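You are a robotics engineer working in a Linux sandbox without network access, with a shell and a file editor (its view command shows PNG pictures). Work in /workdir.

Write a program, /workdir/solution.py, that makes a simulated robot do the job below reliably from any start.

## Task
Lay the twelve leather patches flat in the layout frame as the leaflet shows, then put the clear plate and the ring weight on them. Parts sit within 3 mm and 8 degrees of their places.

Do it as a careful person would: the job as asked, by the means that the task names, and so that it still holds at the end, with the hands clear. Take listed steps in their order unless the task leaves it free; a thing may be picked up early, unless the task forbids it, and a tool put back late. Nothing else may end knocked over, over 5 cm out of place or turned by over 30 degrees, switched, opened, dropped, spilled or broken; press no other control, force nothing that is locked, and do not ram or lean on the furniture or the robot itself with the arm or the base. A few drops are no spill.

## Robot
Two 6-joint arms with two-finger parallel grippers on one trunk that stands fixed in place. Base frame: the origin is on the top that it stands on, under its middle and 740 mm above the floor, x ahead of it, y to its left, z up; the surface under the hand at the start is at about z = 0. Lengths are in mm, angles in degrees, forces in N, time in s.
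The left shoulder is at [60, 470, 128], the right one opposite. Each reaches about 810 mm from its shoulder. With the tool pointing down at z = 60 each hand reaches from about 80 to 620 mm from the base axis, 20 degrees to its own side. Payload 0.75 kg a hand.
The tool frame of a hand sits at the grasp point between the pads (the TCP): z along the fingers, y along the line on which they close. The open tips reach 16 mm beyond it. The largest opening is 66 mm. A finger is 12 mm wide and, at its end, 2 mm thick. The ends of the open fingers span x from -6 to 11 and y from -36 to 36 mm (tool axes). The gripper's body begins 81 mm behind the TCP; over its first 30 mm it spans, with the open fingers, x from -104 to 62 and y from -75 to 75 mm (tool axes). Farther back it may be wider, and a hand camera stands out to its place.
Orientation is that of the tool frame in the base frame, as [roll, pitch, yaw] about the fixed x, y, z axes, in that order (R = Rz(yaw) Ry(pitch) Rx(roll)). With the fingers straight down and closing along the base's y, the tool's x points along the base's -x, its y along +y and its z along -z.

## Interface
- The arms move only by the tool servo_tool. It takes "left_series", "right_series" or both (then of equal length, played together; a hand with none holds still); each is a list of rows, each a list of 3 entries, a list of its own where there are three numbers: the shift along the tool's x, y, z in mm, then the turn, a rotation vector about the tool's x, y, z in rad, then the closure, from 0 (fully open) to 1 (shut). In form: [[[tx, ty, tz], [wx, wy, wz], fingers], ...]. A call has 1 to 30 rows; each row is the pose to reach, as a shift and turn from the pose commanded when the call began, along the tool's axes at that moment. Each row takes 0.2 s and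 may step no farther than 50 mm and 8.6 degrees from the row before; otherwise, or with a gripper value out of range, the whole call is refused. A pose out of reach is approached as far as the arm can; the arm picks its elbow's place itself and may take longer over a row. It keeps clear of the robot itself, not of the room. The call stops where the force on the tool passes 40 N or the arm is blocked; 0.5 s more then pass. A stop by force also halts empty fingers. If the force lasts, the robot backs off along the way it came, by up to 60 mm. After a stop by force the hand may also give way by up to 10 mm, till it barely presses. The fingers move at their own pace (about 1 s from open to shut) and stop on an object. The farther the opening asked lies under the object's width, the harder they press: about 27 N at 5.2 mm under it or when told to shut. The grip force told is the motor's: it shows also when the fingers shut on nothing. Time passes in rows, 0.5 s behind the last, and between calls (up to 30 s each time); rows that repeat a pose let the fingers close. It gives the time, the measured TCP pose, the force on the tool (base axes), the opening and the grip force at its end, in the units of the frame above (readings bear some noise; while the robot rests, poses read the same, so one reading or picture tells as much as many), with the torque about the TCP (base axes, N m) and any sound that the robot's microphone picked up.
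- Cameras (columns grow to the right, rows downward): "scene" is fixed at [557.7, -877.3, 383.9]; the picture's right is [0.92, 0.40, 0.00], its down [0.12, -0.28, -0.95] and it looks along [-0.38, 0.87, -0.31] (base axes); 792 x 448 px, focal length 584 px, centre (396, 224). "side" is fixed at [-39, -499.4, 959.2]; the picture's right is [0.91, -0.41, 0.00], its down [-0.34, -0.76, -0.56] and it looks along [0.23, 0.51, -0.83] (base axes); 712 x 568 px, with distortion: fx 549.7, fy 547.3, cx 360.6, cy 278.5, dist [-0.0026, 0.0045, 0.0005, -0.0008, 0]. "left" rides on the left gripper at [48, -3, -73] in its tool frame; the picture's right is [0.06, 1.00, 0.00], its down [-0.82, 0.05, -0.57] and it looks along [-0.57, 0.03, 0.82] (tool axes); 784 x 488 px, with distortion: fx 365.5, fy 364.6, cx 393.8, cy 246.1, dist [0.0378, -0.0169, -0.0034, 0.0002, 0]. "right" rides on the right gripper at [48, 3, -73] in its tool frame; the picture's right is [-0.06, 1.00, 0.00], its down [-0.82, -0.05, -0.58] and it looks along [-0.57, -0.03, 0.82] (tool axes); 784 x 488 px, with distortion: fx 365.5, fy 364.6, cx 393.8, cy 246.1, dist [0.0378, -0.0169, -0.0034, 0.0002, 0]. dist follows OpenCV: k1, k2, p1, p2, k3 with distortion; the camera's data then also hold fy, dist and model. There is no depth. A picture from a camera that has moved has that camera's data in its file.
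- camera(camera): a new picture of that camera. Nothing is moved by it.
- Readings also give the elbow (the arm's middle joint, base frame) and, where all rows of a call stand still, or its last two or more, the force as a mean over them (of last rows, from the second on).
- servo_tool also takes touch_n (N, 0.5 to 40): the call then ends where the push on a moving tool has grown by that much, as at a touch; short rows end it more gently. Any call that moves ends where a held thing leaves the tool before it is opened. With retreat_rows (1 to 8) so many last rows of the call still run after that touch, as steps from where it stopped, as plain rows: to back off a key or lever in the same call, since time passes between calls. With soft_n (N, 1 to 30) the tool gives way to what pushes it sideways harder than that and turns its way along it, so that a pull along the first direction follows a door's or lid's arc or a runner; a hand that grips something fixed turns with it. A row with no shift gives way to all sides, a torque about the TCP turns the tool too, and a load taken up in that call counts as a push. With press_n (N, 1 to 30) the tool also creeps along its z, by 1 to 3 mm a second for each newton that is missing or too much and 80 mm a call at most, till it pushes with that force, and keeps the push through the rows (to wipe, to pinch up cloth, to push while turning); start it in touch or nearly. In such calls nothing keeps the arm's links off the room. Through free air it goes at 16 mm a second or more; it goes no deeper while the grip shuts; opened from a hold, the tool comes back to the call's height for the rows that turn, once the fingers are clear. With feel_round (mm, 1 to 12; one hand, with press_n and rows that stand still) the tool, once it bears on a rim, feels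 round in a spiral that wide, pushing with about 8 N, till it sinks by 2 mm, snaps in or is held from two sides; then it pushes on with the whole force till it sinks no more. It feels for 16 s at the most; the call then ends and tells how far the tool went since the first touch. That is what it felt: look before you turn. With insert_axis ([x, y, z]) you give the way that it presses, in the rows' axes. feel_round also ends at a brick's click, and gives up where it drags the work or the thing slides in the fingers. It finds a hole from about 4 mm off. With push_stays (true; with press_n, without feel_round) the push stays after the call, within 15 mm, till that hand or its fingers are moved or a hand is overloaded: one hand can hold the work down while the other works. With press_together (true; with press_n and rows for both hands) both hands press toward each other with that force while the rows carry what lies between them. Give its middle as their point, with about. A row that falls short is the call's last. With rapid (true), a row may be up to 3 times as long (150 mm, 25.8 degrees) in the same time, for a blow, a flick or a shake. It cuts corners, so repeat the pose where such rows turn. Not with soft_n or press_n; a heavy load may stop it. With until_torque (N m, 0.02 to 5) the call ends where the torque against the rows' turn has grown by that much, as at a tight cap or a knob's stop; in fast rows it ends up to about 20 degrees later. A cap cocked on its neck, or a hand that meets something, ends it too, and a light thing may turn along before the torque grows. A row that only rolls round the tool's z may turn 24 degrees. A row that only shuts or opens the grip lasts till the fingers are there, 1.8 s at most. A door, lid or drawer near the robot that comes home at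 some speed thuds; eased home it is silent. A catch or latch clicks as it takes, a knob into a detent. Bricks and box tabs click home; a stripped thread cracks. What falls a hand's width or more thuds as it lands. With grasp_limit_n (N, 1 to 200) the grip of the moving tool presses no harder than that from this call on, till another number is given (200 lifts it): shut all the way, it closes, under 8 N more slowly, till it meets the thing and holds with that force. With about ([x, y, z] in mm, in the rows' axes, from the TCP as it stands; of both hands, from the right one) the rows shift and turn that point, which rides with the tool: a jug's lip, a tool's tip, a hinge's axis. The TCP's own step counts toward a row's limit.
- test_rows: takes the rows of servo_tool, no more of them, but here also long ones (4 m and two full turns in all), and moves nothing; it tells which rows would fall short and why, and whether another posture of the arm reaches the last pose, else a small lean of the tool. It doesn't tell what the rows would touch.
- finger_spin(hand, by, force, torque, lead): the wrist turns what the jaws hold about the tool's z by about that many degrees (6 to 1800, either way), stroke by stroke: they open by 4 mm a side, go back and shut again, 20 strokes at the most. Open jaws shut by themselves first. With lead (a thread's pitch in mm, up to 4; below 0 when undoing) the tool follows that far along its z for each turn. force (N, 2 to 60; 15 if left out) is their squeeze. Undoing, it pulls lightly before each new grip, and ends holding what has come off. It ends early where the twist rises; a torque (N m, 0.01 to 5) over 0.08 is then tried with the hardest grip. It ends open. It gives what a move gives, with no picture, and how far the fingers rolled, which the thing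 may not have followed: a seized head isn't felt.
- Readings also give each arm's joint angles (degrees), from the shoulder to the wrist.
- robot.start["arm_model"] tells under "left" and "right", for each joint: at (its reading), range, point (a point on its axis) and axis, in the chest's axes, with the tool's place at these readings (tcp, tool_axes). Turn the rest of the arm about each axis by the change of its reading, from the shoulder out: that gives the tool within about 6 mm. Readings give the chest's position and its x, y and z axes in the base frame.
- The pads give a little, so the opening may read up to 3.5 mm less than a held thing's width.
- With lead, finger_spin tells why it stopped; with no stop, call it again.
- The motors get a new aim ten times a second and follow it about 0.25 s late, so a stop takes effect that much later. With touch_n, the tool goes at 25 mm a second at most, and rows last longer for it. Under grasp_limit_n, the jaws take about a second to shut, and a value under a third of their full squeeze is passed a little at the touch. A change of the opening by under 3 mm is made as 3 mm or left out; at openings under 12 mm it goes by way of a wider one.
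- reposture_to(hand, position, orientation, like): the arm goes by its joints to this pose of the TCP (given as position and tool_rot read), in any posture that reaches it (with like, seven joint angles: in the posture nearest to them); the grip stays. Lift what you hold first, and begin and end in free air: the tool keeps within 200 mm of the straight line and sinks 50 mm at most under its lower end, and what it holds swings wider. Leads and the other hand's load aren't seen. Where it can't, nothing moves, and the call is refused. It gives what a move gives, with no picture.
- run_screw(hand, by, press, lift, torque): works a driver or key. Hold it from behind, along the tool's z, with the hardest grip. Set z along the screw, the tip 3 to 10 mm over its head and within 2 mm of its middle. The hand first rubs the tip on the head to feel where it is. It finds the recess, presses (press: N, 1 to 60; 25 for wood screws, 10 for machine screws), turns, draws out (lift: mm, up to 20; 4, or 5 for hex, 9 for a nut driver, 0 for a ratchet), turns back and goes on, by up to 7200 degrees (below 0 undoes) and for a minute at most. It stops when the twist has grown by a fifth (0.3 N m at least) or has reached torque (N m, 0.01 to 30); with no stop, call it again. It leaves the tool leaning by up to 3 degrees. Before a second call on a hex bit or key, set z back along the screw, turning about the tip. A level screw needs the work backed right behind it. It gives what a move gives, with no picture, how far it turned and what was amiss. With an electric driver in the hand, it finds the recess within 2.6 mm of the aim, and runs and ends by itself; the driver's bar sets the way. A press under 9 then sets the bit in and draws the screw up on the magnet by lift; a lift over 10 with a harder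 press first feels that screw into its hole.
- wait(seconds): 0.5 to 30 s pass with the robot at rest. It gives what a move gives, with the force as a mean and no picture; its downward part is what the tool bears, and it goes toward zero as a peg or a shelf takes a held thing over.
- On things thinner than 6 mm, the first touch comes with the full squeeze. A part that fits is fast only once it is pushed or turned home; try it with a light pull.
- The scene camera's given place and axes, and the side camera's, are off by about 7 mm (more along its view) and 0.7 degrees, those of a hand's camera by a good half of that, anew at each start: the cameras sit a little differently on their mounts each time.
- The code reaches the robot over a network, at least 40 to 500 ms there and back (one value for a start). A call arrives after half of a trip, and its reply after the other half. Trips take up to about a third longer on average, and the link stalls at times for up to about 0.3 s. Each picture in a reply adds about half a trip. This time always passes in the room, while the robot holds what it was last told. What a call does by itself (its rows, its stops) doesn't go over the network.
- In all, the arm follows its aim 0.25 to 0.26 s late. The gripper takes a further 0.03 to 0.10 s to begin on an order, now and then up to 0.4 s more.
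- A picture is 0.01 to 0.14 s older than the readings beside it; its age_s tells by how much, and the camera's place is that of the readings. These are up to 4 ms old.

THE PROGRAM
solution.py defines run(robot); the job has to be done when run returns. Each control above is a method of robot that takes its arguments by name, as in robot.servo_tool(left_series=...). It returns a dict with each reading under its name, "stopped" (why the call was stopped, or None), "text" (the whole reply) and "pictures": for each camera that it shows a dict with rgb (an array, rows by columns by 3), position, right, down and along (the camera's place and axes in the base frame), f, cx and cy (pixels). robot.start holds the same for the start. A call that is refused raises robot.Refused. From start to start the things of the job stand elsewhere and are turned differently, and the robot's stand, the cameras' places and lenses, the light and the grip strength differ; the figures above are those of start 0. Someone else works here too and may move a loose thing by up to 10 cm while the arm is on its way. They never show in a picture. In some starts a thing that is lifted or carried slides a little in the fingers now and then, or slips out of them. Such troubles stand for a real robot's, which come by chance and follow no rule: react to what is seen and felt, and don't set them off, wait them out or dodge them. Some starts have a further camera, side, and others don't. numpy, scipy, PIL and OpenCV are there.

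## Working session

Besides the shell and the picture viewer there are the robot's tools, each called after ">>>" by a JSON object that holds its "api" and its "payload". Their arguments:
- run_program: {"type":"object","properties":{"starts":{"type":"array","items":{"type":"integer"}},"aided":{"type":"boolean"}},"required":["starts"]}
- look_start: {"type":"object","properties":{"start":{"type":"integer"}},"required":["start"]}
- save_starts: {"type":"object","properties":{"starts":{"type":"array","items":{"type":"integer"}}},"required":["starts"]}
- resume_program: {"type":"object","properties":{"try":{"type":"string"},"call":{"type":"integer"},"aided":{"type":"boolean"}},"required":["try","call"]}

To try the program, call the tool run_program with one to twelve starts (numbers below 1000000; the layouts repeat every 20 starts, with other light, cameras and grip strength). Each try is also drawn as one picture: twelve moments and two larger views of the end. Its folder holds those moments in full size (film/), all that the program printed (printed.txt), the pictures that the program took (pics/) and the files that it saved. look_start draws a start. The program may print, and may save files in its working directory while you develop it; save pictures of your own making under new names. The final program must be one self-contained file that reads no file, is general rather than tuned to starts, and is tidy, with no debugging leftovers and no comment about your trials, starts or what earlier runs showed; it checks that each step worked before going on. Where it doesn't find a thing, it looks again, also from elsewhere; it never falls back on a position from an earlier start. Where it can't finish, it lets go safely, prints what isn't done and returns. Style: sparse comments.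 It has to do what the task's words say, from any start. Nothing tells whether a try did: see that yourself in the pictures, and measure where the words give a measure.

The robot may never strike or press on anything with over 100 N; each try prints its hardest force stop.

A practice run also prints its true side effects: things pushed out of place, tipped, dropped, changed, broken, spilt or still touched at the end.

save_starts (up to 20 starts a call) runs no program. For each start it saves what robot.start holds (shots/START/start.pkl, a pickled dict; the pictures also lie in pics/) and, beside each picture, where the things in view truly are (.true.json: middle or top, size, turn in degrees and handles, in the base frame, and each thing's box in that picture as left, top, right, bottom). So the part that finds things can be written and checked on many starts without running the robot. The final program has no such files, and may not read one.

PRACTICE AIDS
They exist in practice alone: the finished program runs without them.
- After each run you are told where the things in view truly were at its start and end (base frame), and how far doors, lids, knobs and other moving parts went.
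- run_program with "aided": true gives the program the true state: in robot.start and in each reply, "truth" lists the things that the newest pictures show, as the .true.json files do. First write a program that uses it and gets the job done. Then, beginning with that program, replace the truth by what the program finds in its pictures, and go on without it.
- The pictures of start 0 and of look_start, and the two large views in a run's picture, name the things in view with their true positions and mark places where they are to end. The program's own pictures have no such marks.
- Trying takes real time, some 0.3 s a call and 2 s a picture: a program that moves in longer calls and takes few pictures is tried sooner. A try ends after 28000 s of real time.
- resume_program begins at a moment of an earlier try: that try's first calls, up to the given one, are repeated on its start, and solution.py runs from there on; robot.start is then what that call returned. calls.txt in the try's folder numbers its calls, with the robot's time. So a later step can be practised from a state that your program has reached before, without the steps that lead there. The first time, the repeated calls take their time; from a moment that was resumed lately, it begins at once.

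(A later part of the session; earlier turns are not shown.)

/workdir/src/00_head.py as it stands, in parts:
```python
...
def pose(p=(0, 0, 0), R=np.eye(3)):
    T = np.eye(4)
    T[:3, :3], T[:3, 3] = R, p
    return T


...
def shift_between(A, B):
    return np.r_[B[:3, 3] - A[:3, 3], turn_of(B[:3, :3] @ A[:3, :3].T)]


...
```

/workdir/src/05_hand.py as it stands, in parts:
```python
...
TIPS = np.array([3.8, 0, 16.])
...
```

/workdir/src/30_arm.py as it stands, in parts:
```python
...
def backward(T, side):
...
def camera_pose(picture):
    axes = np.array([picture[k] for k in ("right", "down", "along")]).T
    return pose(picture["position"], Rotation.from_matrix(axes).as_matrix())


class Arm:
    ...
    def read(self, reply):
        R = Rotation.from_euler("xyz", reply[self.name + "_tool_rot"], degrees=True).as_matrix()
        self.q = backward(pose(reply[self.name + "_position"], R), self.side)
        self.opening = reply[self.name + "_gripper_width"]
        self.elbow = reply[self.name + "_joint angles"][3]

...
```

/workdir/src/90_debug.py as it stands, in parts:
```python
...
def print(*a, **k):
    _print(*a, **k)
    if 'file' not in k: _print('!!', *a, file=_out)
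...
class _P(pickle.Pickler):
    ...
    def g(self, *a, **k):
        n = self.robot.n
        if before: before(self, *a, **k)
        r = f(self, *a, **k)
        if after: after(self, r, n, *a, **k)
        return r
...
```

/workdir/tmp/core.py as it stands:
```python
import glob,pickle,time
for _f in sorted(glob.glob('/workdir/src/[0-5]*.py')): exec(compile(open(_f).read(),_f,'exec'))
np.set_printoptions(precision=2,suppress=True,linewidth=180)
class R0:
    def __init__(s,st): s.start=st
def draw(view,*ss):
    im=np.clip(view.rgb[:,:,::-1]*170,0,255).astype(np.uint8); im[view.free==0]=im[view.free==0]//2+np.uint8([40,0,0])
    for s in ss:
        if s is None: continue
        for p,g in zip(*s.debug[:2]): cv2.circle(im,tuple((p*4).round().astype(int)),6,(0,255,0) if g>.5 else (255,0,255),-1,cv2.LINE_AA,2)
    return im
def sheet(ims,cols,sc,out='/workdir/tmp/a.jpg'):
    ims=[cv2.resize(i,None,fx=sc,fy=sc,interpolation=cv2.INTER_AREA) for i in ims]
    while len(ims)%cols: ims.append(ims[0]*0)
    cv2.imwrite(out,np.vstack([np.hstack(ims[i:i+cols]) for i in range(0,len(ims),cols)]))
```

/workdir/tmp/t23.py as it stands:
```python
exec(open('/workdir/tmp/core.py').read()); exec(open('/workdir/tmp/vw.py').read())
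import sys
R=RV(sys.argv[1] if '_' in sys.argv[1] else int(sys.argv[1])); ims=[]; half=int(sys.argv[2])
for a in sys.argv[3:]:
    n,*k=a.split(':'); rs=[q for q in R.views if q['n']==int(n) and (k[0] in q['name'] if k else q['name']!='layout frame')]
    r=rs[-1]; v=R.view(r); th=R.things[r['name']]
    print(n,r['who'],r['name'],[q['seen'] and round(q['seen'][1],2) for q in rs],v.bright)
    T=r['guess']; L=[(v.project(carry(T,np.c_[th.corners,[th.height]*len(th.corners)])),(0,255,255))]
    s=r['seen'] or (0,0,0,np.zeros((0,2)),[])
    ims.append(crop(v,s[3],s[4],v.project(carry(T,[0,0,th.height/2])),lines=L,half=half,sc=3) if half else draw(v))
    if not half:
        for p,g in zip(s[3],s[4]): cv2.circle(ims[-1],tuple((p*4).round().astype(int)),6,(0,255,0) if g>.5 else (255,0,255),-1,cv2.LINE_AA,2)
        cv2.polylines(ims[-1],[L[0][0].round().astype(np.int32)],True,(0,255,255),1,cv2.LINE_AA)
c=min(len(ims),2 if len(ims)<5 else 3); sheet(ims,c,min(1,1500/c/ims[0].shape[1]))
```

```bash
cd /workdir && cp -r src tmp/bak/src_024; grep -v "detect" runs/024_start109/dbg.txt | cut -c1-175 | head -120
```

```text
  calibrate right
      [pic 4 right]
      -> layout frame [327.97  73.15  -0.     0.    -0.     2.45] seen-est [-0.   -0.01  0.03  0.   -0.    0.  ]
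      [pic 6 right]
      sight layout frame: agree 0.23 share 0.55 shift [-2.11 -0.43  0.71  0.06 -0.05  0.05]
      sight layout frame: agree 0.39 share 0.56 shift [-7.11 -7.77  2.53 -1.13 -0.08  0.74]
      sight layout frame: agree 0.39 share 0.56 shift [-7.11 -7.77  2.53 -1.13 -0.08  0.74]
!! again (call 6): the layout frame is not where it was
  find layout frame
      [pic 9 left]
      -> layout frame [299.67  83.86   0.01   0.    -0.     6.37] seen-est [ 1.04 -4.51  0.69  0.1  -0.52  0.02]
  calibrate right
      [pic 12 right]
      -> layout frame [210.37  56.14   0.04  -0.01  -0.01   7.17] seen-est [ 0.16  0.01 -0.37 -0.04 -0.66 -0.  ]
      [pic 14 right]
      sight layout frame: agree 0.48 share 0.54 shift [ 2.15  2.42 -0.73 -0.79 -0.2   0.14]
      sight layout frame: agree 0.99 share 0.57 shift [ 6.91  3.15 -0.78 -0.84 -0.24  0.1 ]
      -> layout frame [209.55  67.99   0.04  -0.01  -0.02   3.98] seen-est [ 0.21 -0.5  -0.03  0.02  0.05 -0.01]
      [pic 16 right]
      sight layout frame: agree 0.96 share 0.61 shift [-0.46 -0.25 -0.49 -0.06 -0.07 -0.13]
      -> layout frame [209.51  68.13   0.04  -0.01  -0.02   3.79] seen-est [-0.08 -0.02  0.   -0.01 -0.04 -0.08]
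  survey right
      [pic 18 right]
      -> black patch of column 1 [ 212.6  -221.91   16.98   -0.     -0.     10.14] seen-est [ 0.01 -0.05 -0.29 -0.03 -0.04  0.01]
      -> black patch of column 2 [ 285.62 -133.68   17.      0.      0.     15.87] seen-est [-0.   -0.    0.    0.04  0.02  0.03]
      -> grey patch of column 4 [ 215.38 -308.31   16.94    0.     -0.     -2.17] seen-est [ 0.04 -0.43 -0.87  0.05 -0.01  0.08]
      -> black patch of column 4 [ 209.56 -136.41   17.02    0.      0.      8.83] seen-est [-0.01 -0.06  0.36 -0.03  0.02 -0.03]
      -> brown patch of column 1 [ 288.5  -219.6    16.98    0.      0.      6.87] seen-est [ 0.17 -0.09 -0.45  0.05  0.01 -0.01]
      [pic 20 right]
      -> brown patch of column 3 [ 293.2  -305.63   16.96    0.      0.      5.95] seen-est [ 0.27 -0.13 -0.73  0.04 -0.01 -0.  ]
      [pic 22 right]
      [pic 24 right]
      [pic 26 right]
      -> ring weight [ 426.59 -160.11   10.13   -0.39    0.06   -0.08] seen-est [ 0.   -0.01  0.01 -0.01 -0.    0.08]
    found [('layout fr', [210.0, 69.0, 0.0]), ('black pat', [213.0, -222.0, 17.0]), ('brown pat', [289.0, -219.0, 17.0]), ('black pat', [286.0, -133.0, 17.0]), ('brown pat', [
  calibrate left
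      [pic 29 left]
      -> layout frame [307.99  80.37   0.17  -0.01  -0.01   2.87] seen-est [-0.    0.09  0.38 -0.06 -0.07 -0.01]
      [pic 31 left]
      sight layout frame: agree 0.98 share 0.56 shift [-2.95 -3.22  4.38  0.59 -0.45 -0.25]
      -> layout frame [295.14  85.39   0.33   0.02  -0.01   3.51] seen-est [-0.02  0.28  0.16  0.25 -0.14  0.02]
      [pic 33 left]
      sight layout frame: agree 0.74 share 0.64 shift [-5.72 -0.66 -2.42 -0.24 -0.2  -0.26]
      sight layout frame: agree 0.98 share 0.64 shift [-6.71  0.26 -0.84  0.34 -0.15  0.05]
      -> layout frame [287.68  85.55   0.33   0.03  -0.01   3.79] seen-est [-0.02 -0.03  0.    0.07 -0.05  0.  ]
  survey left
      [pic 35 left]
      -> grey patch of column 1 [275.74 289.23  16.95  -0.     0.    -8.43] seen-est [ 0.15  0.09 -0.59 -0.09 -0.02  0.  ]
      -> red patch of column 3 [349.31 295.    17.01   0.    -0.    14.75] seen-est [-0.08 -0.03  0.15  0.08 -0.11 -0.04]
      [pic 37 left]
      -> red patch of column 2 [340.48 378.61  17.    -0.    -0.    -2.58] seen-est [ 0.08  0.03 -0.14 -0.01 -0.08  0.04]
      -> red patch of column 4 [263.62 374.35  17.01  -0.    -0.    13.49] seen-est [-0.02 -0.01  0.08 -0.03 -0.03 -0.02]
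      [pic 39 left]
      -> grey patch of column 2 [253.03 458.82  16.97  -0.     0.    -5.38] seen-est [ 0.1   0.07 -0.49  0.04  0.14 -0.  ]
      -> black patch of column 3 [328.05 463.5   17.02   0.    -0.   -10.49] seen-est [-0.23 -0.08  0.45 -0.01 -0.03 -0.02]
      [pic 41 left]
      -> clear plate [464.31 392.56  20.48  -0.56   0.76   3.18] seen-est [ 0. -0. -0. -0.  0. -0.]
      [pic 43 left]
    found [('layout fr', [290.0, 83.0, 0.0]), ('black pat', [211.0, -222.0, 17.0]), ('grey patc', [277.0, 288.0, 17.0]), ('brown pat', [287.0, -219.0, 17.0]), ('red patch', [3
STEP black patch of column 1 call 43 t 83.0
  fetch black patch of column 1
    plan right cost 6 width 53.8 play 12 tilt 0 yaw 0 at [ 210.82 -221.8    17.     -0.     -0.     10.72]
      [pic 46 right]
      sight black patch of column 1: agree 1.00 share 1.00 shift [ 0.71  0.45  0.51  0.1  -0.04 -0.25]
      -> black patch of column 1 [ 211.19 -221.73   17.01    0.      0.     10.55] seen-est [ 0.07 -0.01  0.04  0.    0.   -0.02]
      settle True 0 [ 1.01  1.42  1.85  0.43 -0.1   0.16]
      [pic 48 right]
      sight black patch of column 1: agree 1.00 share 1.00 shift [ 0.37 -0.22 -0.17 -0.02  0.03 -0.12]
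      -> black patch of column 1 [ 211.4  -221.79   17.01   -0.      0.     10.52] seen-est [ 0.17 -0.09 -0.04  0.    0.   -0.02]
      settle True 0 [-0.35  0.16  0.47  0.18  0.08 -0.03]
      descend 1 [-0.74  0.3   1.38  0.18  0.08 -0.03]
      grip 0 -> 53.0
STEP black patch of column 1 call 52 t 95.7
  deliver right
      [pic 53 right]
      look black patch of column 1: agree 0.99 share 0.80 shift [ 0.53 -0.07  1.14 -0.05 -0.13 -0.04]
  set_down right
      [call 60] stopped in row 1 (right hand): the force on the tool passed its limit at 41 N (the readings are from after the stop); the commanded pose is now the measured on
!! again (call 60): right arm: stopped in row 1 (right hand): the force on the tool passed its limit at 41 N (the readings are from after the stop); the commanded pose is
STEP black patch of column 1 call 61 t 106.9
  deliver right
      [pic 62 right]
      look black patch of column 1: agree 1.00 share 0.80 shift [-0.01  0.   -0.01 -0.08 -0.07 -0.04]
  set_down right
      [call 66] stopped in row 1 (right hand): the force on the tool passed its limit at 45 N (the readings are from after the stop); the commanded pose is now the measured on
!! again (call 66): right arm: stopped in row 1 (right hand): the force on the tool passed its limit at 45 N (the readings are from after the stop); the commanded pose is
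STEP black patch of column 1 call 67 t 113.8
  deliver right
      [pic 68 right]
      look black patch of column 1: agree 1.00 share 0.80 shift [ 0.01  0.01 -0.03 -0.07 -0.05 -0.04]
  set_down right
      [call 74] stopped in row 1 (right hand): the force on the tool passed its limit at 42 N (the readings are from after the stop); the commanded pose is now the measured on
!! again (call 74): right arm: stopped in row 1 (right hand): the force on the tool passed its limit at 42 N (the readings are from after the stop); the commanded pose is
STEP black patch of column 1 call 75 t 122.6
  deliver right
      [pic 76 right]
      look black patch of column 1: agree 1.00 share 0.80 shift [ 0.01 -0.   -0.04 -0.05 -0.01 -0.02]
  set_down right
      [call 80] stopped in row 1 (right hand): the force on the tool passed its limit at 51 N (the readings are from after the stop); the commanded pose is now the measured on
!! again (call 80): right arm: stopped in row 1 (right hand): the force on the tool passed its limit at 51 N (the readings are from after the stop); the commanded pose is
STEP black patch of column 1 call 81 t 129.7
  deliver right
      [pic 82 right]
      look black patch of column 1: agree 1.00 share 0.80 shift [-0.02 -0.    0.01 -0.04 -0.03 -0.06]
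  set_down right
      [call 89] stopped in row 1 (right hand): the force on the tool passed its limit at 40 N (the readings are from after the stop); the commanded pose is now the measured on
!! again (call 89): right arm: stopped in row 1 (right hand): the force on the tool passed its limit at 40 N (the readings are from after the stop); the commanded pose is
STEP black patch of column 1 call 90 t 138.9
  deliver right
      [pic 91 right]
      look black patch of column 1: agree 0.99 share 0.80 shift [ 0.03  0.   -0.04 -0.03  0.02 -0.01]
  set_down right
      [call 95] stopped in row 1 (right hand): the force on the tool passed its limit at 52 N (the readings are from after the stop); the commanded pose is now the measured on
!! again (call 95): right arm: stopped in row 1 (right hand): the force on the tool passed its limit at 52 N (the readings are from after the stop); the commanded pose is
STEP black patch of column 1 call 96 t 145.8
  deliver right
      [pic 97 right]
      look black patch of column 1: agree 1.00 share 0.80 shift [-0.03  0.    0.   -0.04 -0.   -0.08]
  set_down right
      [call 100] stopped in row 5 (right hand): the force on the tool passed its limit at 44 N (the readings are from after the stop); the commanded pose is now the measured o
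```

```bash
cd /workdir && cat > tmp/g.sh <<'E'
#!/bin/bash
# g.sh run pattern before after
grep -m1 -B${3:-15} -A${4:-15} -F "$2" /workdir/runs/$1*/dbg.txt | grep -v -E "^ +->|detect layout" | sed -E 's/ patch of column /_/; s/layout frame/frame/; s/ +/ /g; s/share/sh/; s/shift//; s/agree //' | cut -c1-150
E
chmod +x tmp/g.sh; tmp/g.sh 024_start106 "again (call 120)" 22 14; echo; tmp/g.sh 024_start106 "again (call 406)" 16 22; echo ======; tmp/g.sh 024_start116 "again (call 92)" 18 12
```

```text
 settle True 0 [-0.03 -1.15 0.26 -0.18 0.3 -0.13]
 [pic 106 right]
 sight brown_1: 1.00 sh 1.00  [ 0.12 -0.49 -0.15 -0. -0.01 -0.02]
 settle True 0 [ 0.07 -1.63 0.56 -0.07 0.22 -0.15]
 descend 1 [-0.81 0.27 0.15 -0.07 0.22 0.25]
 grip 0 -> 43.4
STEP brown_1 call 110 t 137.2
 deliver right
 [pic 111 right]
 look brown_1: 0.98 sh 0.78  [-0.33 0.28 2.58 0.02 -0.15 -0.67]
 set_down right
 settle True 1 [ 0.13 -0.1 0.78 -0.08 0.02 0.15]
 descend 1 [ 0.04 0.23 0.98 -0.08 0.02 0.15]
 grip 57.4 -> 57.0
STEP brown_1 call 117 t 146.4
 fetch brown_1
 plan left cost 6 width 44.4 play 14 tilt 0 yaw 0 at [99.96 79.8 0. 0. 0. -5.52]
 [pic 120 left]
 sight brown_1: 0.00 sh 1.00  [0. 0. 0. 0. 0. 0.]
 sight brown_1: 0.03 sh 1.00  [ 0.25 7.77 0.01 0. -0. 2.17]
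 sight brown_1: 0.04 sh 1.00  [ 0.47 7.69 0.86 0.06 -0.7 3.39]
!! again (call 120): the brown_1 is not where it was
STEP brown_1 call 120 t 154.0
 find brown_1
 [pic 122 left]
 detect brown_1: 1.00 sh 0.95  [122. 144. 4. 0. -1. -8.]
STEP brown_1 call 122 t 155.7
 fetch brown_1
 plan left cost 6 width 44.4 play 14 tilt 0 yaw 0 at [121.7 143.94 4.38 0.12 -0.63 -8.18]
 [pic 124 left]
 sight brown_1: 1.00 sh 1.00  [ 1.48 2.26 -4.54 0.39 -0.66 0.21]
 settle True 0 [ 0.01 -1.57 1.96 0.08 0.22 -0.11]
 [pic 126 left]
 sight brown_1: 1.00 sh 1.00  [ 0.82 -0.09 -0.26 -0.3 -0.04 0.1 ]

 [pic 399 left]
 sight frame: 1.00 sh 0.21  [ 0.31 0.24 0.1 0.01 -0.01 0.08]
 check grey_1: 0.97 sh 1.00  [-0.14 3.11 -0.27 -0.01 0.08 0.19]
 REST grey_1 False [-0.47 2.88 -0.27 -0.02 0.08 -0.23] -0.1 
 nudge left grey_1 
 settle True 1 [-1.42 0.95 -0.5 0.4 0.17 -0.04]
 descend 1 [-2.51 0.51 -1.39 0.21 0.31 -0.06]
 grip 66.0 -> 65.7
STEP grey_1 call 405 t 439.1
 check grey_1 
 [pic 406 left]
 sight frame: 0.91 sh 0.22  [ 0.27 -0.13 0.03 -0. -0.01 0.04]
 check grey_1: 0.58 sh 1.00  [ 0.86 -0.72 0.15 -0.01 -0.06 0.01]
 check grey_1: 0.58 sh 1.00  [ 0.66 -0.57 0.91 0.13 -0.1 0.13]
!! again (call 406): the grey_1 is not seen in the frame
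STEP grey_1 call 406 t 439.1
 find grey_1
 [pic 408 left]
 detect grey_1: 1.00 sh 1.00  [248. 131. 15. 0. -0. -6.]
 detect grey_1: 0.72 sh 1.00  [249. 73. 16. -0. -0. 169.]
 detect grey_1: 0.86 sh 0.67  [235. -26. 17. 0. 0. -3.]
STEP grey_1 call 408 t 440.9
 check grey_1 
 [pic 409 left]
 sight frame: 1.00 sh 0.34  [-0.41 -0.71 0.17 -0.11 0.03 -0.04]
 check grey_1: 1.00 sh 1.00  [ 0.12 0.51 -0.1 0. -0. 0.06]
 REST grey_1 True [ 0.25 -1. -0.1 0. -0. 0.13] 0.12 
STEP clear plate call 409 t 440.9
 fetch clear plate
 plan left cost 0 width 18.0 play 24 tilt 0 yaw 180 at [406.89 342.05 22.31 0.3 0.05 178.1 ]
 [pic 411 left]
 sight clear plate: 0.94 sh 0.45  [-0.12 0.6 0.22 0.13 -0.1 0.08]
 settle True 0 [-1.44 -0.29 -1.14 0.07 0.19 0.06]
 [pic 413 left]
======
 deliver right
 [pic 81 right]
 look black_1: 1.00 sh 0.80  [ 0.63 0.48 0.28 0.01 0.11 -1.12]
 set_down right
 settle True 1 [ 0.25 -0.1 1.98 -0.08 -0.15 -0.36]
 descend 1 [ 0.11 0. 1.1 -0.08 -0.15 -0.37]
 grip 67.0 -> 65.1
STEP black_1 call 87 t 151.1
 fetch black_1
 plan left cost 6 width 53.8 play 12 tilt 0 yaw 0 at [119.86 60. 0. 0. 0. -3.06]
 [pic 90 left]
 sight black_1: 1.00 sh 1.00  [-0.19 -0.16 -1.82 0.22 0.05 -0.5 ]
 settle True 0 [ 1.06 -2.43 1.43 -0.44 -0.3 -0.05]
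 [pic 92 left]
 sight black_1: 0.00 sh 1.00  [0. 0. 0. 0. 0. 0.]
 sight black_1: 0.00 sh 1.00  [0. 0. 0. 0. 0. 0.]
 sight black_1: 0.00 sh 1.00  [0. 0. 0. 0. 0. 0.]
!! again (call 92): the black_1 is not where it was
STEP black_1 call 92 t 160.9
 find black_1
 [pic 95 left]
 detect black_1: 1.00 sh 1.00  [ 97. 130. 2. -2. 0. -5.]
STEP black_1 call 95 t 164.8
 fetch black_1
 plan left cost 21 width 53.8 play 12 tilt 0 yaw 0 at [ 96.89 130.21 1.59 -1.76 0.31 -4.88]
 [pic 97 left]
 sight black_1: 1.00 sh 1.00  [ 0.15 -0.12 -1.66 1.26 0.35 -0.27]
 settle True 1 [-0.79 0.75 -0.04 -0.14 0.16 0.45]
```

```bash
cd /workdir && python3 tmp/t23.py 024_start106 0 399:grey 406:grey; grep -E "STEP|lined|REST|grip " runs/024_start106/dbg.txt | grep -A4 -E "STEP (black patch of column 2|grey patch of column 1)" | sed -E 's/ patch of column /_/; s/ +/ /g' | cut -c1-120 | head -40
```

```text
399 check grey patch of column 1 [np.float64(0.97)] 0.43911856
406 check grey patch of column 1 [np.float64(0.58), np.float64(0.58)] 0.43057618
STEP grey_1 call 84 t 111.3
 grip 0 -> 48.4
STEP grey_1 call 92 t 119.7
 lined up [-0.06 -0.48 6.33 0.18 0.11 0.03]
 grip 52.9 -> 53.0
STEP grey_1 call 100 t 126.2
 REST grey_1 True [ 0.03 -0.18 -0.19 -0.01 0.07 -0.42] 0.88 
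STEP brown_1 call 101 t 126.2
 grip 0 -> 43.4
STEP brown_1 call 110 t 137.2
--
STEP black_2 call 176 t 205.2
 grip 0 -> 53.0
STEP black_2 call 185 t 217.2
 grip 66.7 -> 65.1
STEP black_2 call 192 t 225.9
 grip 0 -> 52.7
STEP black_2 call 201 t 240.6
 lined up [ 0.32 -0.15 2.97 0.12 0.14 0.01]
 grip 56.9 -> 57.0
STEP black_2 call 209 t 247.2
 REST black_2 True [-0.12 -0.27 -0.05 0.02 0.05 -0.19] 0.81 
STEP grey_2 call 210 t 247.2
 grip 0 -> 61.1
STEP grey_2 call 219 t 257.5
--
STEP grey_1 call 397 t 429.2
 REST grey_1 False [-0.47 2.88 -0.27 -0.02 0.08 -0.23] -0.1 
 grip 66.0 -> 65.7
STEP grey_1 call 405 t 439.1
STEP grey_1 call 406 t 439.1
STEP grey_1 call 408 t 440.9
 REST grey_1 True [ 0.25 -1. -0.1 0. -0. 0.13] 0.12 
STEP clear plate call 409 t 440.9
 grip 0 -> 17.1
STEP clear plate call 417 t 449.9
```

View /workdir/tmp/a.jpg

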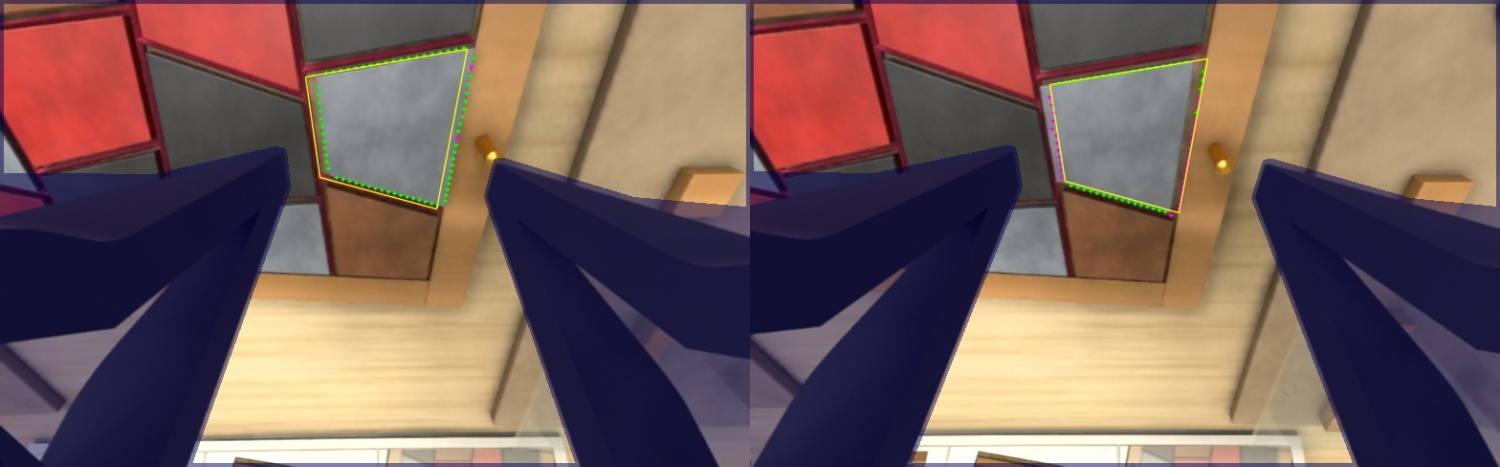

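```bash
cd /workdir && cat > tmp/rest2.py <<'E'
import re,sys,glob,numpy as np
np.set_printoptions(precision=2,suppress=True,linewidth=200)
num=lambda s:np.array(s.split(),float); A=[]; bad=[]
for pat in sys.argv[1:]:
  for f in sorted(glob.glob('/workdir/runs/'+pat+'*/dbg.txt')):
    up=None
    for l in open(f):
        m=re.match(r'\s+lined up \[(.*)\]',l)
        if m: up=num(m[1])
        m=re.match(r'\s+REST (.*? patch .*?) (True|False) \[(.*?)\]',l)
        if m and up is not None:
            r=num(m[3]); A.append([up[2],np.hypot(*(r[:2]-up[:2])),np.hypot(*r[:2]),m[2]=='True'])
            if m[2]!='True': bad.append((f.split('/')[3],m[1][:5]+m[1][-1],up[[0,1,2,5]],r[[0,1,5]]))
        if 'REST' in l or l.startswith('!!'): up=None
A=np.array(A)
for lo,hi in ((0,4),(4,5),(5,6),(6,7),(7,8),(8,20)):
    m=(A[:,0]>=lo)&(A[:,0]<hi)
    if m.any(): print(lo,hi,m.sum(),'moved rms %.2f max %.2f  final rms %.2f  bad %d'%(np.sqrt((A[m,1]**2).mean()),A[m,1].max(),np.sqrt((A[m,2]**2).mean()),(A[m,3]==0).sum()))
for b in bad: print(*b)
E
python3 tmp/rest2.py 023 024; tmp/g.sh 024_start108 "again (call 363)" 26 62
```

```text
0 4 8 moved rms 0.60 max 1.17  final rms 0.60  bad 0
4 5 13 moved rms 0.58 max 1.17  final rms 0.76  bad 0
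5 6 14 moved rms 0.72 max 1.59  final rms 0.72  bad 0
6 7 26 moved rms 0.84 max 2.57  final rms 0.81  bad 1
7 8 23 moved rms 0.68 max 1.69  final rms 0.72  bad 0
8 20 16 moved rms 0.76 max 1.13  final rms 0.81  bad 0
023_start101 grey 4 [-0.17  0.31  6.82  0.04] [-1.33 -1.98  0.04]
 [pic 347 right]
 look grey_4: 1.00 sh 0.78  [-0.07 -0.04 1.21 0.03 -0.1 -0.23]
 sight frame: 0.99 sh 0.16  [ 0.29 -0.19 -0.38 -0.01 0.05 0.06]
 [pic 349 right]
 look grey_4: 1.00 sh 0.78  [-0.1 -0.01 0.03 -0.03 -0.02 0.05]
 sight frame: 0.98 sh 0.19  [-0.26 -0.21 -0.14 -0.02 0.01 0.04]
 [pic 351 right]
 look grey_4: 1.00 sh 0.78  [ 0.07 0.04 -0.12 -0.03 -0.05 -0.03]
 sight frame: 0.99 sh 0.18  [ 0.04 -0.12 0.07 0.01 -0.02 0.02]
 settle True 8 [-0.24 0.25 -0.82 0.18 -0.07 0.01]
 [pic 360 right]
 look grey_4: 1.00 sh 0.78  [-0.03 -0.02 0.04 -0.02 0.01 0.05]
 sight frame: 0.99 sh 0.18  [-0.05 -0.19 0.14 0.01 -0.01 0.03]
 lined up [ 0.42 -0.42 7.87 -0.21 0.05 0.04]
 grip 52.4 -> 52.8
STEP grey_4 call 362 t 418.3
 check grey_4 
 [pic 363 right]
 sight frame: 0.94 sh 0.20  [-0.01 -1.34 -0.11 -0.09 0.03 -0.05]
 check grey_4: 0.37 sh 1.00  [-0.92 0.6 0.04 -0. -0. -0.13]
 check grey_4: 0.47 sh 1.00  [-1.05 0.86 1.53 -0.41 2.17 -0.99]
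!! again (call 363): the grey_4 is not seen in the frame
STEP grey_4 call 363 t 418.3
 find grey_4
 [pic 365 right]
 detect grey_4: 1.00 sh 1.00  [275. -15. 17. 0. 3. -6.]
STEP grey_4 call 365 t 420.1
 check grey_4 
 [pic 366 right]
 sight frame: 0.92 sh 0.39  [ 0.21 -1.18 0.15 -0.03 0. 0.05]
 check grey_4: 1.00 sh 1.00  [-0.01 0.39 0.02 0. 0. 0.07]
 REST grey_4 False [-5.92 0.42 0.02 0. 0. -1.1 ] -5.24 
 nudge right grey_4 
 settle True 2 [-0.55 -0.35 -1.33 -0.12 0.31 0.08]
!! again (call 372): the right hand met something on its way down
STEP grey_4 call 372 t 427.9
 check grey_4 
 [pic 373 right]
 sight frame: 0.95 sh 0.08  [-0.25 -0.28 -0.44 0.02 0. 0.03]
 check grey_4: 0.88 sh 0.45  [ 0.19 0.22 -0.02 0. 0.01 -0.18]
 check grey_4: 0.97 sh 0.45  [-0.15 0.78 1.65 1.52 3.24 -0.14]
!! again (call 373): the grey_4 is not seen in the frame
STEP grey_4 call 373 t 427.9
 find grey_4
 [pic 376 right]
 [pic 378 right]
 detect grey_4: 1.00 sh 0.55  [275. -14. 15. 1. 1. -7.]
 [pic 380 right]
 [pic 383 left]
 detect grey_4: 0.73 sh 1.00  [274. -18. 14. -0. 5. 172.]
 [pic 386 right]
 detect grey_4: 0.79 sh 1.00  [276. -14. 19. -7. 6. 173.]
 [pic 388 right]
 [pic 390 right]
 [pic 392 right]
 detect grey_4: 1.00 sh 1.00  [275. -14. 17. 0. 3. -6.]
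STEP grey_4 call 392 t 454.8
 check grey_4 
 [pic 394 right]
 sight frame: 0.98 sh 0.08  [-0.12 -0.29 -0.42 -0.02 0.03 0.01]
 check grey_4: 0.80 sh 0.73  [-0.3 -0.62 0.07 0.01 -0. 0.85]
 check grey_4: 1.00 sh 0.73  [-0.76 -0.29 1.9 1.41 2.12 0.07]
 REST grey_4 False [-5.99 0.75 1.9 1.19 2.25 -1.19] -5.43 
 nudge right grey_4 
 settle True 3 [-0.98 -0.56 0.13 -0.24 0.22 -0.03]
 descend 1 [-1.23 -1.17 -2.16 -0.43 0.25 -0.02]
 grip 66.0 -> 65.7
STEP grey_4 call 402 t 467.4
 check grey_4 
 [pic 403 right]
 sight frame: 0.95 sh 0.30  [-0.51 -0.14 0.43 0.04 -0.06 0. ]
 check grey_4: 0.70 sh 1.00  [ 2.59 -0.04 -0.01 -0. 0.05 0.25]
 check grey_4: 0.99 sh 1.00  [ 2.05 0.17 1.08 1.76 3.6 -0.57]
 REST grey_4 False [-3.96 0.98 1.08 1.39 3.76 -1.73] -3.75 
 nudge right grey_4 
 settle True 0 [ 1.02 0.13 -0.91 0.06 -0.01 0.16]
 descend 1 [ 0.71 -0.83 -2.27 -0.34 0.06 -0.33]
 grip 66.0 -> 65.4
```

```bash
cd /workdir && python3 tmp/t23.py 024_start108 0 360:grey 363:grey 373:grey 403:grey; tmp/g.sh 024_start108 "STEP grey patch of column 4 call 402" 0 400 | grep -E "STEP|REST|!!|nudge|plan|grip|lined|descend|settle False|review|fetch" | head -70
```

```text
360 look grey patch of column 4 [np.float64(1.0)] 0.42616886
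363 check grey patch of column 4 [np.float64(0.37), np.float64(0.47)] 0.40797156
373 check grey patch of column 4 [np.float64(0.88), np.float64(0.97)] 0.40905815
403 check grey patch of column 4 [np.float64(0.7), np.float64(0.99)] 0.43953538
STEP grey_4 call 402 t 467.4
 REST grey_4 False [-3.96 0.98 1.08 1.39 3.76 -1.73] -3.75 
 nudge right grey_4 
 descend 1 [ 0.71 -0.83 -2.27 -0.34 0.06 -0.33]
 grip 66.0 -> 65.4
STEP grey_4 call 408 t 475.1
 REST grey_4 False [-2.15 1.39 1.29 0.81 3.72 -2.86] -2.65 
STEP grey_4 call 409 t 475.1
 fetch grey_4
 plan left cost 24 width 48.5 play 4 tilt 0 yaw 4 at [278.27 -13.78 17.5 1.01 3.72 -7.99]
 descend 1 [ 0.27 0.22 0.16 -0.17 0.04 -0.04]
 grip 0 -> 0.0
!! again (call 420): the grip on the grey_4 is 0 mm wide
 grip 66.0 -> 64.6
STEP grey_4 call 422 t 495.4
STEP grey_4 call 426 t 503.9
 fetch grey_4
 plan right cost 32 width 43.9 play 4 tilt 0 yaw 77 at [281.06 -20.44 14.33 0.28 -1.43 -5.33]
 descend 1 [ 0.49 0.92 0.72 -0.15 0.04 -0.15]
 grip 0 -> 45.2
STEP grey_4 call 441 t 520.9
 settle False 16 [-1.06 -0.95 0.31 0.12 0.66 0.01]
!! again (call 498): the grey_4 does not line up
STEP grey_4 call 499 t 563.6
!! again (call 550): the grey_4 does not line up
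STEP grey_4 call 551 t 601.9
 settle False 16 [ 1.13 1.27 1.24 0.04 -0.12 -0.03]
!! again the grey_4 does not line up
STEP grey_4 call 620 t 653.6
 lined up [-0.76 0.45 5.43 -0.18 0.12 -0.12]
 grip 47.8 -> 48.3
STEP grey_4 call 682 t 701.0
 REST grey_4 True [-0.78 -0.96 -0.04 -0.07 0. -0.85] 0.2 
STEP red_4 call 683 t 701.0
 fetch red_4
 plan left cost 4 width 51.5 play 14 tilt 0 yaw 4 at [239.25 353.79 17. -0. -0. 10.2 ]
 descend 1 [ 0.59 -0.23 1.33 0.13 0.22 0.11]
 grip 0 -> 50.5
STEP red_4 call 693 t 714.1
 lined up [-0.4 0.03 5.9 -0.17 0.31 0.13]
 grip 55.0 -> 54.3
STEP red_4 call 706 t 727.8
 REST red_4 True [-0.01 -1.51 -0.02 -0.03 -0.02 0.68] 1.12 
 review
 review black_1: 0.97 sh 1.00  [ 0.26 0.6 0.03 -0.21 0. 0.41]
 review grey_1: 1.00 sh 0.61  [ 0.19 0.77 0.06 -0.09 0.01 -0.24]
 review brown_1: 1.00 sh 0.55  [-0.14 -0.54 -0.11 0.04 0.11 0.54]
 review red_2: 0.80 sh 1.00  [ 0.35 0.92 -0.02 -0.01 0.06 -0.98]
 review black_2: 0.93 sh 1.00  [ 0.32 0.38 0.01 -0. 0.02 -0.05]
 review grey_2: 1.00 sh 1.00  [-0.2 0.58 -0.01 0.01 -0.2 -0.17]
 review brown_3: 1.00 sh 1.00  [-0.08 0.97 -0.08 -0.02 0.08 0.74]
 review red_3: 1.00 sh 1.00  [ 0. 0.4 -0.02 0.02 0.07 0.23]
 review black_3: 0.92 sh 1.00  [-0.69 0.63 -0.03 -0.13 -0.28 0.15]
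 review black_4: 1.00 sh 1.00  [-2.49 -0.84 0.12 -0.03 -0.1 0.17]
 review grey_4: 0.85 sh 0.72  [ 0.84 -0.3 0.04 0.11 0.04 -0.01]
 review red_4: None
 review black_4: None
 review red_4: 1.00 sh 0.89  [ 0.21 -0.74 0.07 -0.12 0.08 -0.22]
STEP black_4 call 711 t 731.3
!! again (call 714): the black_4 is not seen in the frame
STEP black_4 call 714 t 738.1
STEP black_4 call 716 t 740.1
 REST black_4 False [-2.91 0.13 0.01 0. -0. -0.39] -0.16 
 nudge right black_4 
 descend 3 [-1.01 -1.22 -2.49 -0.36 -0.06 0.04]
 grip 66.0 -> 66.1
STEP black_4 call 726 t 752.5
 REST black_4 True [-1.31 -0.06 -0.06 -0. -0. -0.14] 1.1 
STEP clear plate call 727 t 752.5
 fetch clear plate
```

View /workdir/tmp/a.jpg

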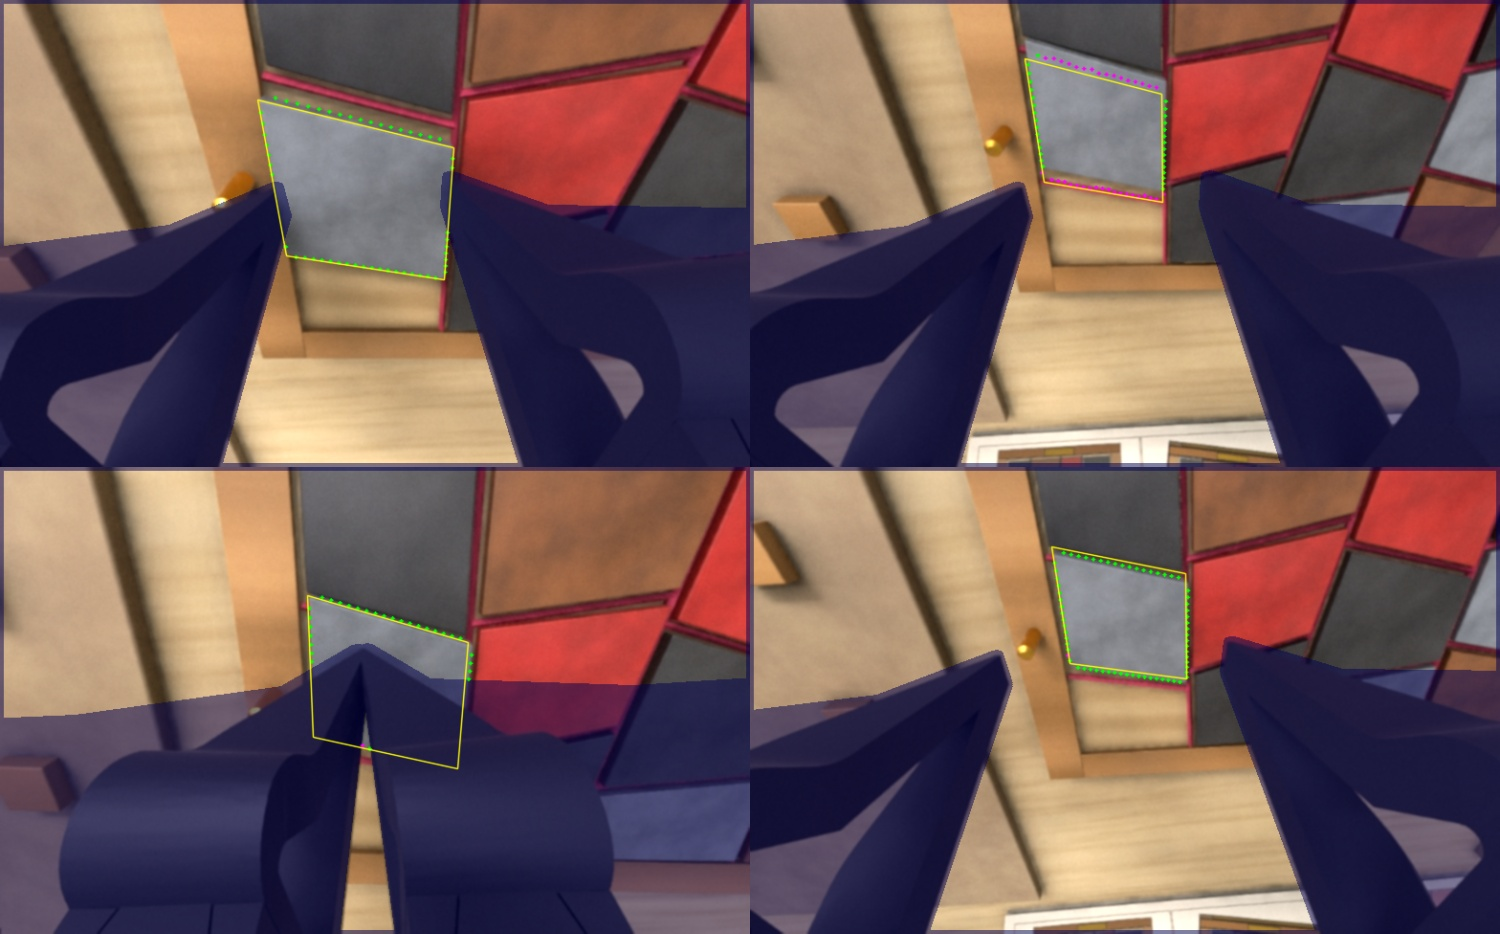

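```bash
cd /workdir && tmp/g.sh 024_start108 "STEP grey patch of column 4 call 441" 0 62 | grep -v pic | head -34; echo =====; tmp/g.sh 024_start107 "STEP ring weight" 0 400 | grep -v -E "pic|sight frame" | head -70
```

```text
STEP grey_4 call 441 t 520.9
 deliver right
 look grey_4: 1.00 sh 0.81  [-0.36 -1.38 -0.14 -0.17 -0.04 -0.08]
 sight frame: 0.89 sh 0.49  [ 0.31 -2.47 0.26 0.23 -0.08 -0.08]
 look grey_4: 1.00 sh 0.81  [ 0.49 0.35 -0.08 -0.06 -0.08 -0.08]
 sight frame: 0.87 sh 0.40  [-0.48 -1.03 -0.16 0.29 -0.02 0.03]
 settle True 1 [-0.12 -0.37 -0.55 -0.23 -0.17 0.22]
 look grey_4: 1.00 sh 0.81  [ 0.26 0.12 -0.26 -0.07 -0.05 0.08]
 sight frame: 0.86 sh 0.37  [ 0.06 -0.59 0.22 0.19 -0.05 -0.02]
 settle True 3 [ 0.36 -0.21 0.02 -0.23 -0.22 -0.01]
 look grey_4: 0.94 sh 0.81  [ 0.02 -0.05 0.15 -0.11 -0.04 -0.09]
 sight frame: 0.86 sh 0.38  [-0.06 -0.45 0.16 0.15 -0.05 0. ]
 settle True 9 [ 0.02 -0.06 -0.61 -0.2 -0.37 -0.03]
 look grey_4: 1.00 sh 0.81  [ 0.07 0.09 -0.23 -0.01 -0.05 0.04]
 sight frame: 0.86 sh 0.38  [-0.02 -0.21 -0.05 0.1 -0.04 0.01]
 settle True 5 [-0.22 -0.34 -0.66 -0.25 -0.17 -0.06]
 look grey_4: 1.00 sh 0.81  [ 0.07 0.01 -0.05 0.03 -0.07 -0.12]
 sight frame: 0.87 sh 0.38  [-0.21 -0.19 -0.07 0.1 -0.02 0. ]
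 settle True 6 [-0.3 -0.28 -1.01 0.08 -0.01 0.04]
 look grey_4: 1.00 sh 0.81  [ 0.02 -0.01 -0. 0.02 -0.07 -0.08]
 sight frame: 0.89 sh 0.37  [-0.04 -0.11 -0.06 0.09 -0.04 0.01]
 settle True 2 [ 0.09 -0.14 -0.67 0.01 -0.04 -0.27]
 look grey_4: 1.00 sh 0.81  [-0.05 -0.01 0.05 -0.05 -0.03 0.05]
 sight frame: 0.87 sh 0.37  [-0.03 -0.2 0.07 0.07 -0. -0. ]
 settle False 16 [-1.06 -0.95 0.31 0.12 0.66 0.01]
 look grey_4: 1.00 sh 0.81  [-0.01 -0.03 0.07 -0.04 -0.07 -0.16]
 sight frame: 0.87 sh 0.37  [-0.13 -0.1 -0.18 0.08 -0.01 0.02]
 settle True 4 [ 0.18 0.37 -1.11 0.44 0.39 -0.04]
!! again (call 498): the grey_4 does not line up
STEP grey_4 call 499 t 563.6
 deliver right
 look grey_4: 1.00 sh 0.82  [ 0.1 -0. 0. -0.2 -0.04 -0.02]
 sight frame: 0.92 sh 0.49  [ 0.1 -0.36 0.31 0.03 -0.03 -0.02]
 look grey_4: 1.00 sh 0.81  [-0.08 -0.02 0.01 0.01 -0.06 0.05]
=====
STEP ring weight call 406 t 521.6
 fetch ring weight
 plan right cost 16 width 54.0 play 12 tilt 16 yaw 15 at [ 446.23 -344.4 7.54 -0.6 0.27 -0.09]
 sight ring weight: 1.00 sh 1.00  [ 1.56 0.88 1.31 0.41 -0.19 0.25]
 settle True 0 [-0.1 -0.42 0.72 -0.18 -0.05 0.11]
 sight ring weight: 1.00 sh 1.00  [-0.33 0.27 0.37 0.05 -0.13 -0.21]
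 settle True 0 [ 0.27 -0.81 -0.12 -0.29 -0.08 0.18]
 descend 1 [ 0.3 -0.97 1.11 -0.03 -0.03 0.26]
 grip 0 -> 52.8
STEP ring weight call 415 t 536.0
 deliver right
 look ring weight: 0.62 sh 0.78  [ 0.93 -0.25 1.68 0.17 -0.02 -0.04]
 look ring weight: 1.00 sh 0.80  [ 1.97 2.41 0.97 3.02 -1.13 -0.02]
 settle True 3 [-0.37 0.31 0.3 0.26 -0.35 -0.05]
 look ring weight: 1.00 sh 0.80  [-0.08 0.13 -0.03 0.01 0.01 -0.01]
 settle True 2 [ 0.2 0.17 0.41 0.06 -0.71 -0.1 ]
 look ring weight: 1.00 sh 0.80  [ 0. 0.04 -0.01 0.02 -0. -0.01]
 settle True 16 [-0.12 -0.21 -0.29 -0.05 0.07 -0.07]
 look ring weight: 1.00 sh 0.80  [ 0.01 0.02 0.01 -0. 0. -0. ]
 settle True 5 [ 0.08 0.42 -0.63 0.06 -0.1 0.03]
 look ring weight: 1.00 sh 0.80  [-0.01 -0.02 0.01 0.01 0.02 -0.01]
 settle False 16 [-0.1 0.17 -1.3 -0.12 -0.48 0.15]
 look ring weight: 1.00 sh 0.80  [ 0. 0. -0.01 0.02 0.02 -0.01]
 settle True 2 [-0.08 -0.36 -1.28 0.12 0.02 0.14]
 look ring weight: 1.00 sh 0.80  [-0.01 -0.03 0.02 0.01 0.01 -0. ]
 settle True 10 [-0.17 -0.01 -1.01 -0.05 0.19 0. ]
 look ring weight: 1.00 sh 0.80  [ 0. 0. -0. 0.01 0.02 -0. ]
 settle True 2 [ 0.43 -0.05 -0.24 -0.1 0.09 -0.01]
 look ring weight: 1.00 sh 0.80  [-0.01 -0.02 0.01 0.02 0.02 -0. ]
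 settle True 7 [ 0.1 0.47 -0.17 0.08 -0.13 -0.04]
!! again (call 489): the ring weight does not line up
STEP ring weight call 490 t 605.3
 deliver right
 look ring weight: 1.00 sh 0.80  [ 0. 0.02 -0.01 0. 0.01 -0. ]
 settle True 1 [-0.2 0.09 0.63 -0.06 0.14 -0.01]
 look ring weight: 1.00 sh 0.80  [-0.01 -0.01 0. 0.01 0.01 -0. ]
 settle True 8 [-0.06 0.11 -0.16 -0.03 -0.02 -0.01]
 look ring weight: 1.00 sh 0.80  [ 0. 0.02 -0.01 0.01 0. -0. ]
 settle True 3 [-0.21 0.17 0.32 -0.18 -0.07 -0.03]
 look ring weight: 1.00 sh 0.80  [-0.01 -0.01 0.01 0. 0. -0. ]
 settle True 12 [-0.32 -0.4 0.11 -0.11 0.11 -0. ]
 look ring weight: 1.00 sh 0.80  [-0. -0.02 0.01 0.01 0.01 -0. ]
 settle True 15 [ 0.41 0.25 1.12 0.32 -0.12 -0.02]
 look ring weight: 1.00 sh 0.80  [-0.01 -0.01 0.01 0.03 0.04 -0.02]
 settle True 3 [-0.22 -0.31 0.22 0.12 0.15 -0.09]
 look ring weight: 1.00 sh 0.80  [-0. 0.01 0.02 0.03 0.04 -0.01]
 lined up [ 0.39 -1.21 59.85 -0.13 -0.13 0. ]
 thread right 
 descend 1 [-0.04 -0.77 1.39 -0.27 0.28 0.02]
 look ring weight: 0.49 sh 0.80  [ 0.64 0.51 0.17 0.06 -0.03 -0.01]
 look ring weight: 1.00 sh 0.74  [ 0.2 0.33 -0.06 3.85 -2.32 -0.02]
!! again (call 543): the ring weight caught on its way down
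STEP ring weight call 544 t 652.1
 deliver right
 look ring weight: 1.00 sh 0.74  [-0.04 -0.09 0.09 0.05 -0.02 -0.02]
 look ring weight: 1.00 sh 0.74  [-0.01 0.02 -0.02 0.03 -0.01 -0. ]
 settle True 6 [-0.07 -0.06 0.25 0.21 0.45 -0.06]
 look ring weight: 1.00 sh 0.74  [-0.01 0.02 -0.02 0.03 -0. 0.01]
 settle True 4 [ 0.27 -0.43 0.55 0.03 0.42 0.04]
 look ring weight: 1.00 sh 0.74  [ 0.01 0.01 -0.01 0.02 -0. 0. ]
 lined up [-0.18 -1.02 59.78 -0.01 -0.38 -0.04]
 thread right 
 descend 1 [ 0.14 -1.55 -0.26 -0.35 0.14 0.16]
 look ring weight: 1.00 sh 0.74  [-0.01 0.01 0.01 0.04 0.02 -0. ]
 descend 1 [-0.05 -1.87 -0.36 -0.39 0.05 0.22]
 descend 1 [-0.44 -0.78 -1.04 -0.25 0.1 0.29]
 descend 1 [-0.96 -1.71 -0.97 -0.44 0.19 0.36]
 descend 1 [-0.79 -1.3 -0.91 -0.57 0.16 0.33]
 grip 72.1 -> 66.0
STEP ring weight call 569 t 676.8
```

```bash
cd /workdir && cat > tmp/creep.py <<'E'
exec(open('/workdir/tmp/core.py').read()); import sys
L=pickle.load(open(glob.glob('/workdir/runs/'+sys.argv[1]+'*/log.pkl')[0],'rb')); a,b=int(sys.argv[2]),int(sys.argv[3]); st=L[0][2]
f=lambda d,h:pose(d[h+'_position'],Rotation.from_euler('xyz',d[h+'_tool_rot'],degrees=True).as_matrix())
last=None
for i in range(a,b):
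    n,kw,d=L[i]
    if n=='camera':
        h=kw['camera']; M=inv(f(st,h))@camera_pose(st['pictures'][h]); T=camera_pose(d['pictures'][h])@inv(M); t=None
    elif n=='servo_tool': h=[k for k in kw if 'series' in k][0][:-7]; T=f(d,h); t=d['t']
    else: continue
    q=backward(T,1 if h=='left' else -1)
    if last is not None and (n=='camera' or len(sys.argv)>4): print(i,n[:6],t,shift_between(last[0]@pose(TIPS),T@pose(TIPS)),'dq',q-last[1], q.round(0) if i<a+12 else '')
    last=T,q
E
python3 tmp/creep.py 024_start108 442 499; python3 tmp/creep.py 024_start107 416 490
```

```text
443 camera None [-0.68  1.29  0.03  0.05  0.03 -0.02] dq [ 0.11  0.16 -0.28  0.05  0.09  0.12] [65. 34. 70. -1. 75. -3.]
445 camera None [-0.87  1.12  0.05  0.03  0.06 -0.04] dq [ 0.12  0.12 -0.23  0.06  0.1   0.13] [64. 35. 73. -1. 70. -3.]
447 camera None [-0.81  0.95  0.25  0.09 -0.01  0.03] dq [ 0.12  0.02 -0.08  0.03 -0.02  0.07] [64. 35. 74. -0. 69. -3.]
451 camera None [-0.7   1.26  0.73  0.1   0.05  0.03] dq [ 0.09  0.06 -0.26  0.1   0.13  0.03] [64. 35. 74. -0. 69. -3.]
461 camera None [-0.56  1.29  0.31  0.04 -0.04  0.02] dq [ 0.13  0.12 -0.28 -0.02  0.11  0.12] 
467 camera None [-0.67  1.18  0.42  0.07 -0.03 -0.05] dq [ 0.12  0.07 -0.21  0.    0.07  0.17] 
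474 camera None [-0.68  1.    0.22  0.03  0.    0.03] dq [ 0.11  0.09 -0.2   0.01  0.09  0.08] 
477 camera None [-0.77  0.93  0.43  0.05 -0.01 -0.02] dq [ 0.12  0.04 -0.15  0.01  0.07  0.13] 
494 camera None [-0.66  1.07  0.16  0.06  0.01 -0.01] dq [ 0.1   0.08 -0.18  0.03  0.05  0.11] 
418 camera None [ 0.7  -0.85  0.52  0.04  0.02  0.02] dq [-0.13 -0.15  0.18  0.07 -0.06 -0.16] [62. 40. 52.  0. 75. -4.]
422 camera None [ 0.25 -1.63  0.07  0.03  0.05  0.02] dq [-0.13 -0.43  0.78  0.08 -0.35 -0.15] [62. 43. 47.  0. 80. -4.]
425 camera None [ 0.27 -1.86  0.02 -0.04 -0.02 -0.08] dq [-0.1  -0.46  0.83 -0.03 -0.35 -0.02] [62. 43. 47.  1. 80. -4.]
442 camera None [ 0.08 -1.89 -0.01  0.02  0.02 -0.04] dq [-0.11 -0.52  0.95  0.04 -0.43 -0.07] 
448 camera None [ 0.22 -1.88  0.08 -0.01 -0.    0.05] dq [-0.11 -0.48  0.87  0.02 -0.38 -0.17] 
465 camera None [ 0.03 -1.83  0.23 -0.04 -0.01 -0.03] dq [-0.08 -0.48  0.84 -0.02 -0.33 -0.05] 
468 camera None [-0.15 -1.84 -0.02  0.01  0.03 -0.02] dq [-0.09 -0.54  0.98  0.04 -0.44 -0.07] 
479 camera None [-0.02 -1.79  0.1   0.    0.    0.03] dq [-0.09 -0.5   0.9   0.02 -0.4  -0.11] 
482 camera None [ 0.04 -2.12 -1.03 -0.13  0.02  0.03] dq [-0.09 -0.43  0.97 -0.02 -0.41 -0.12] 
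```

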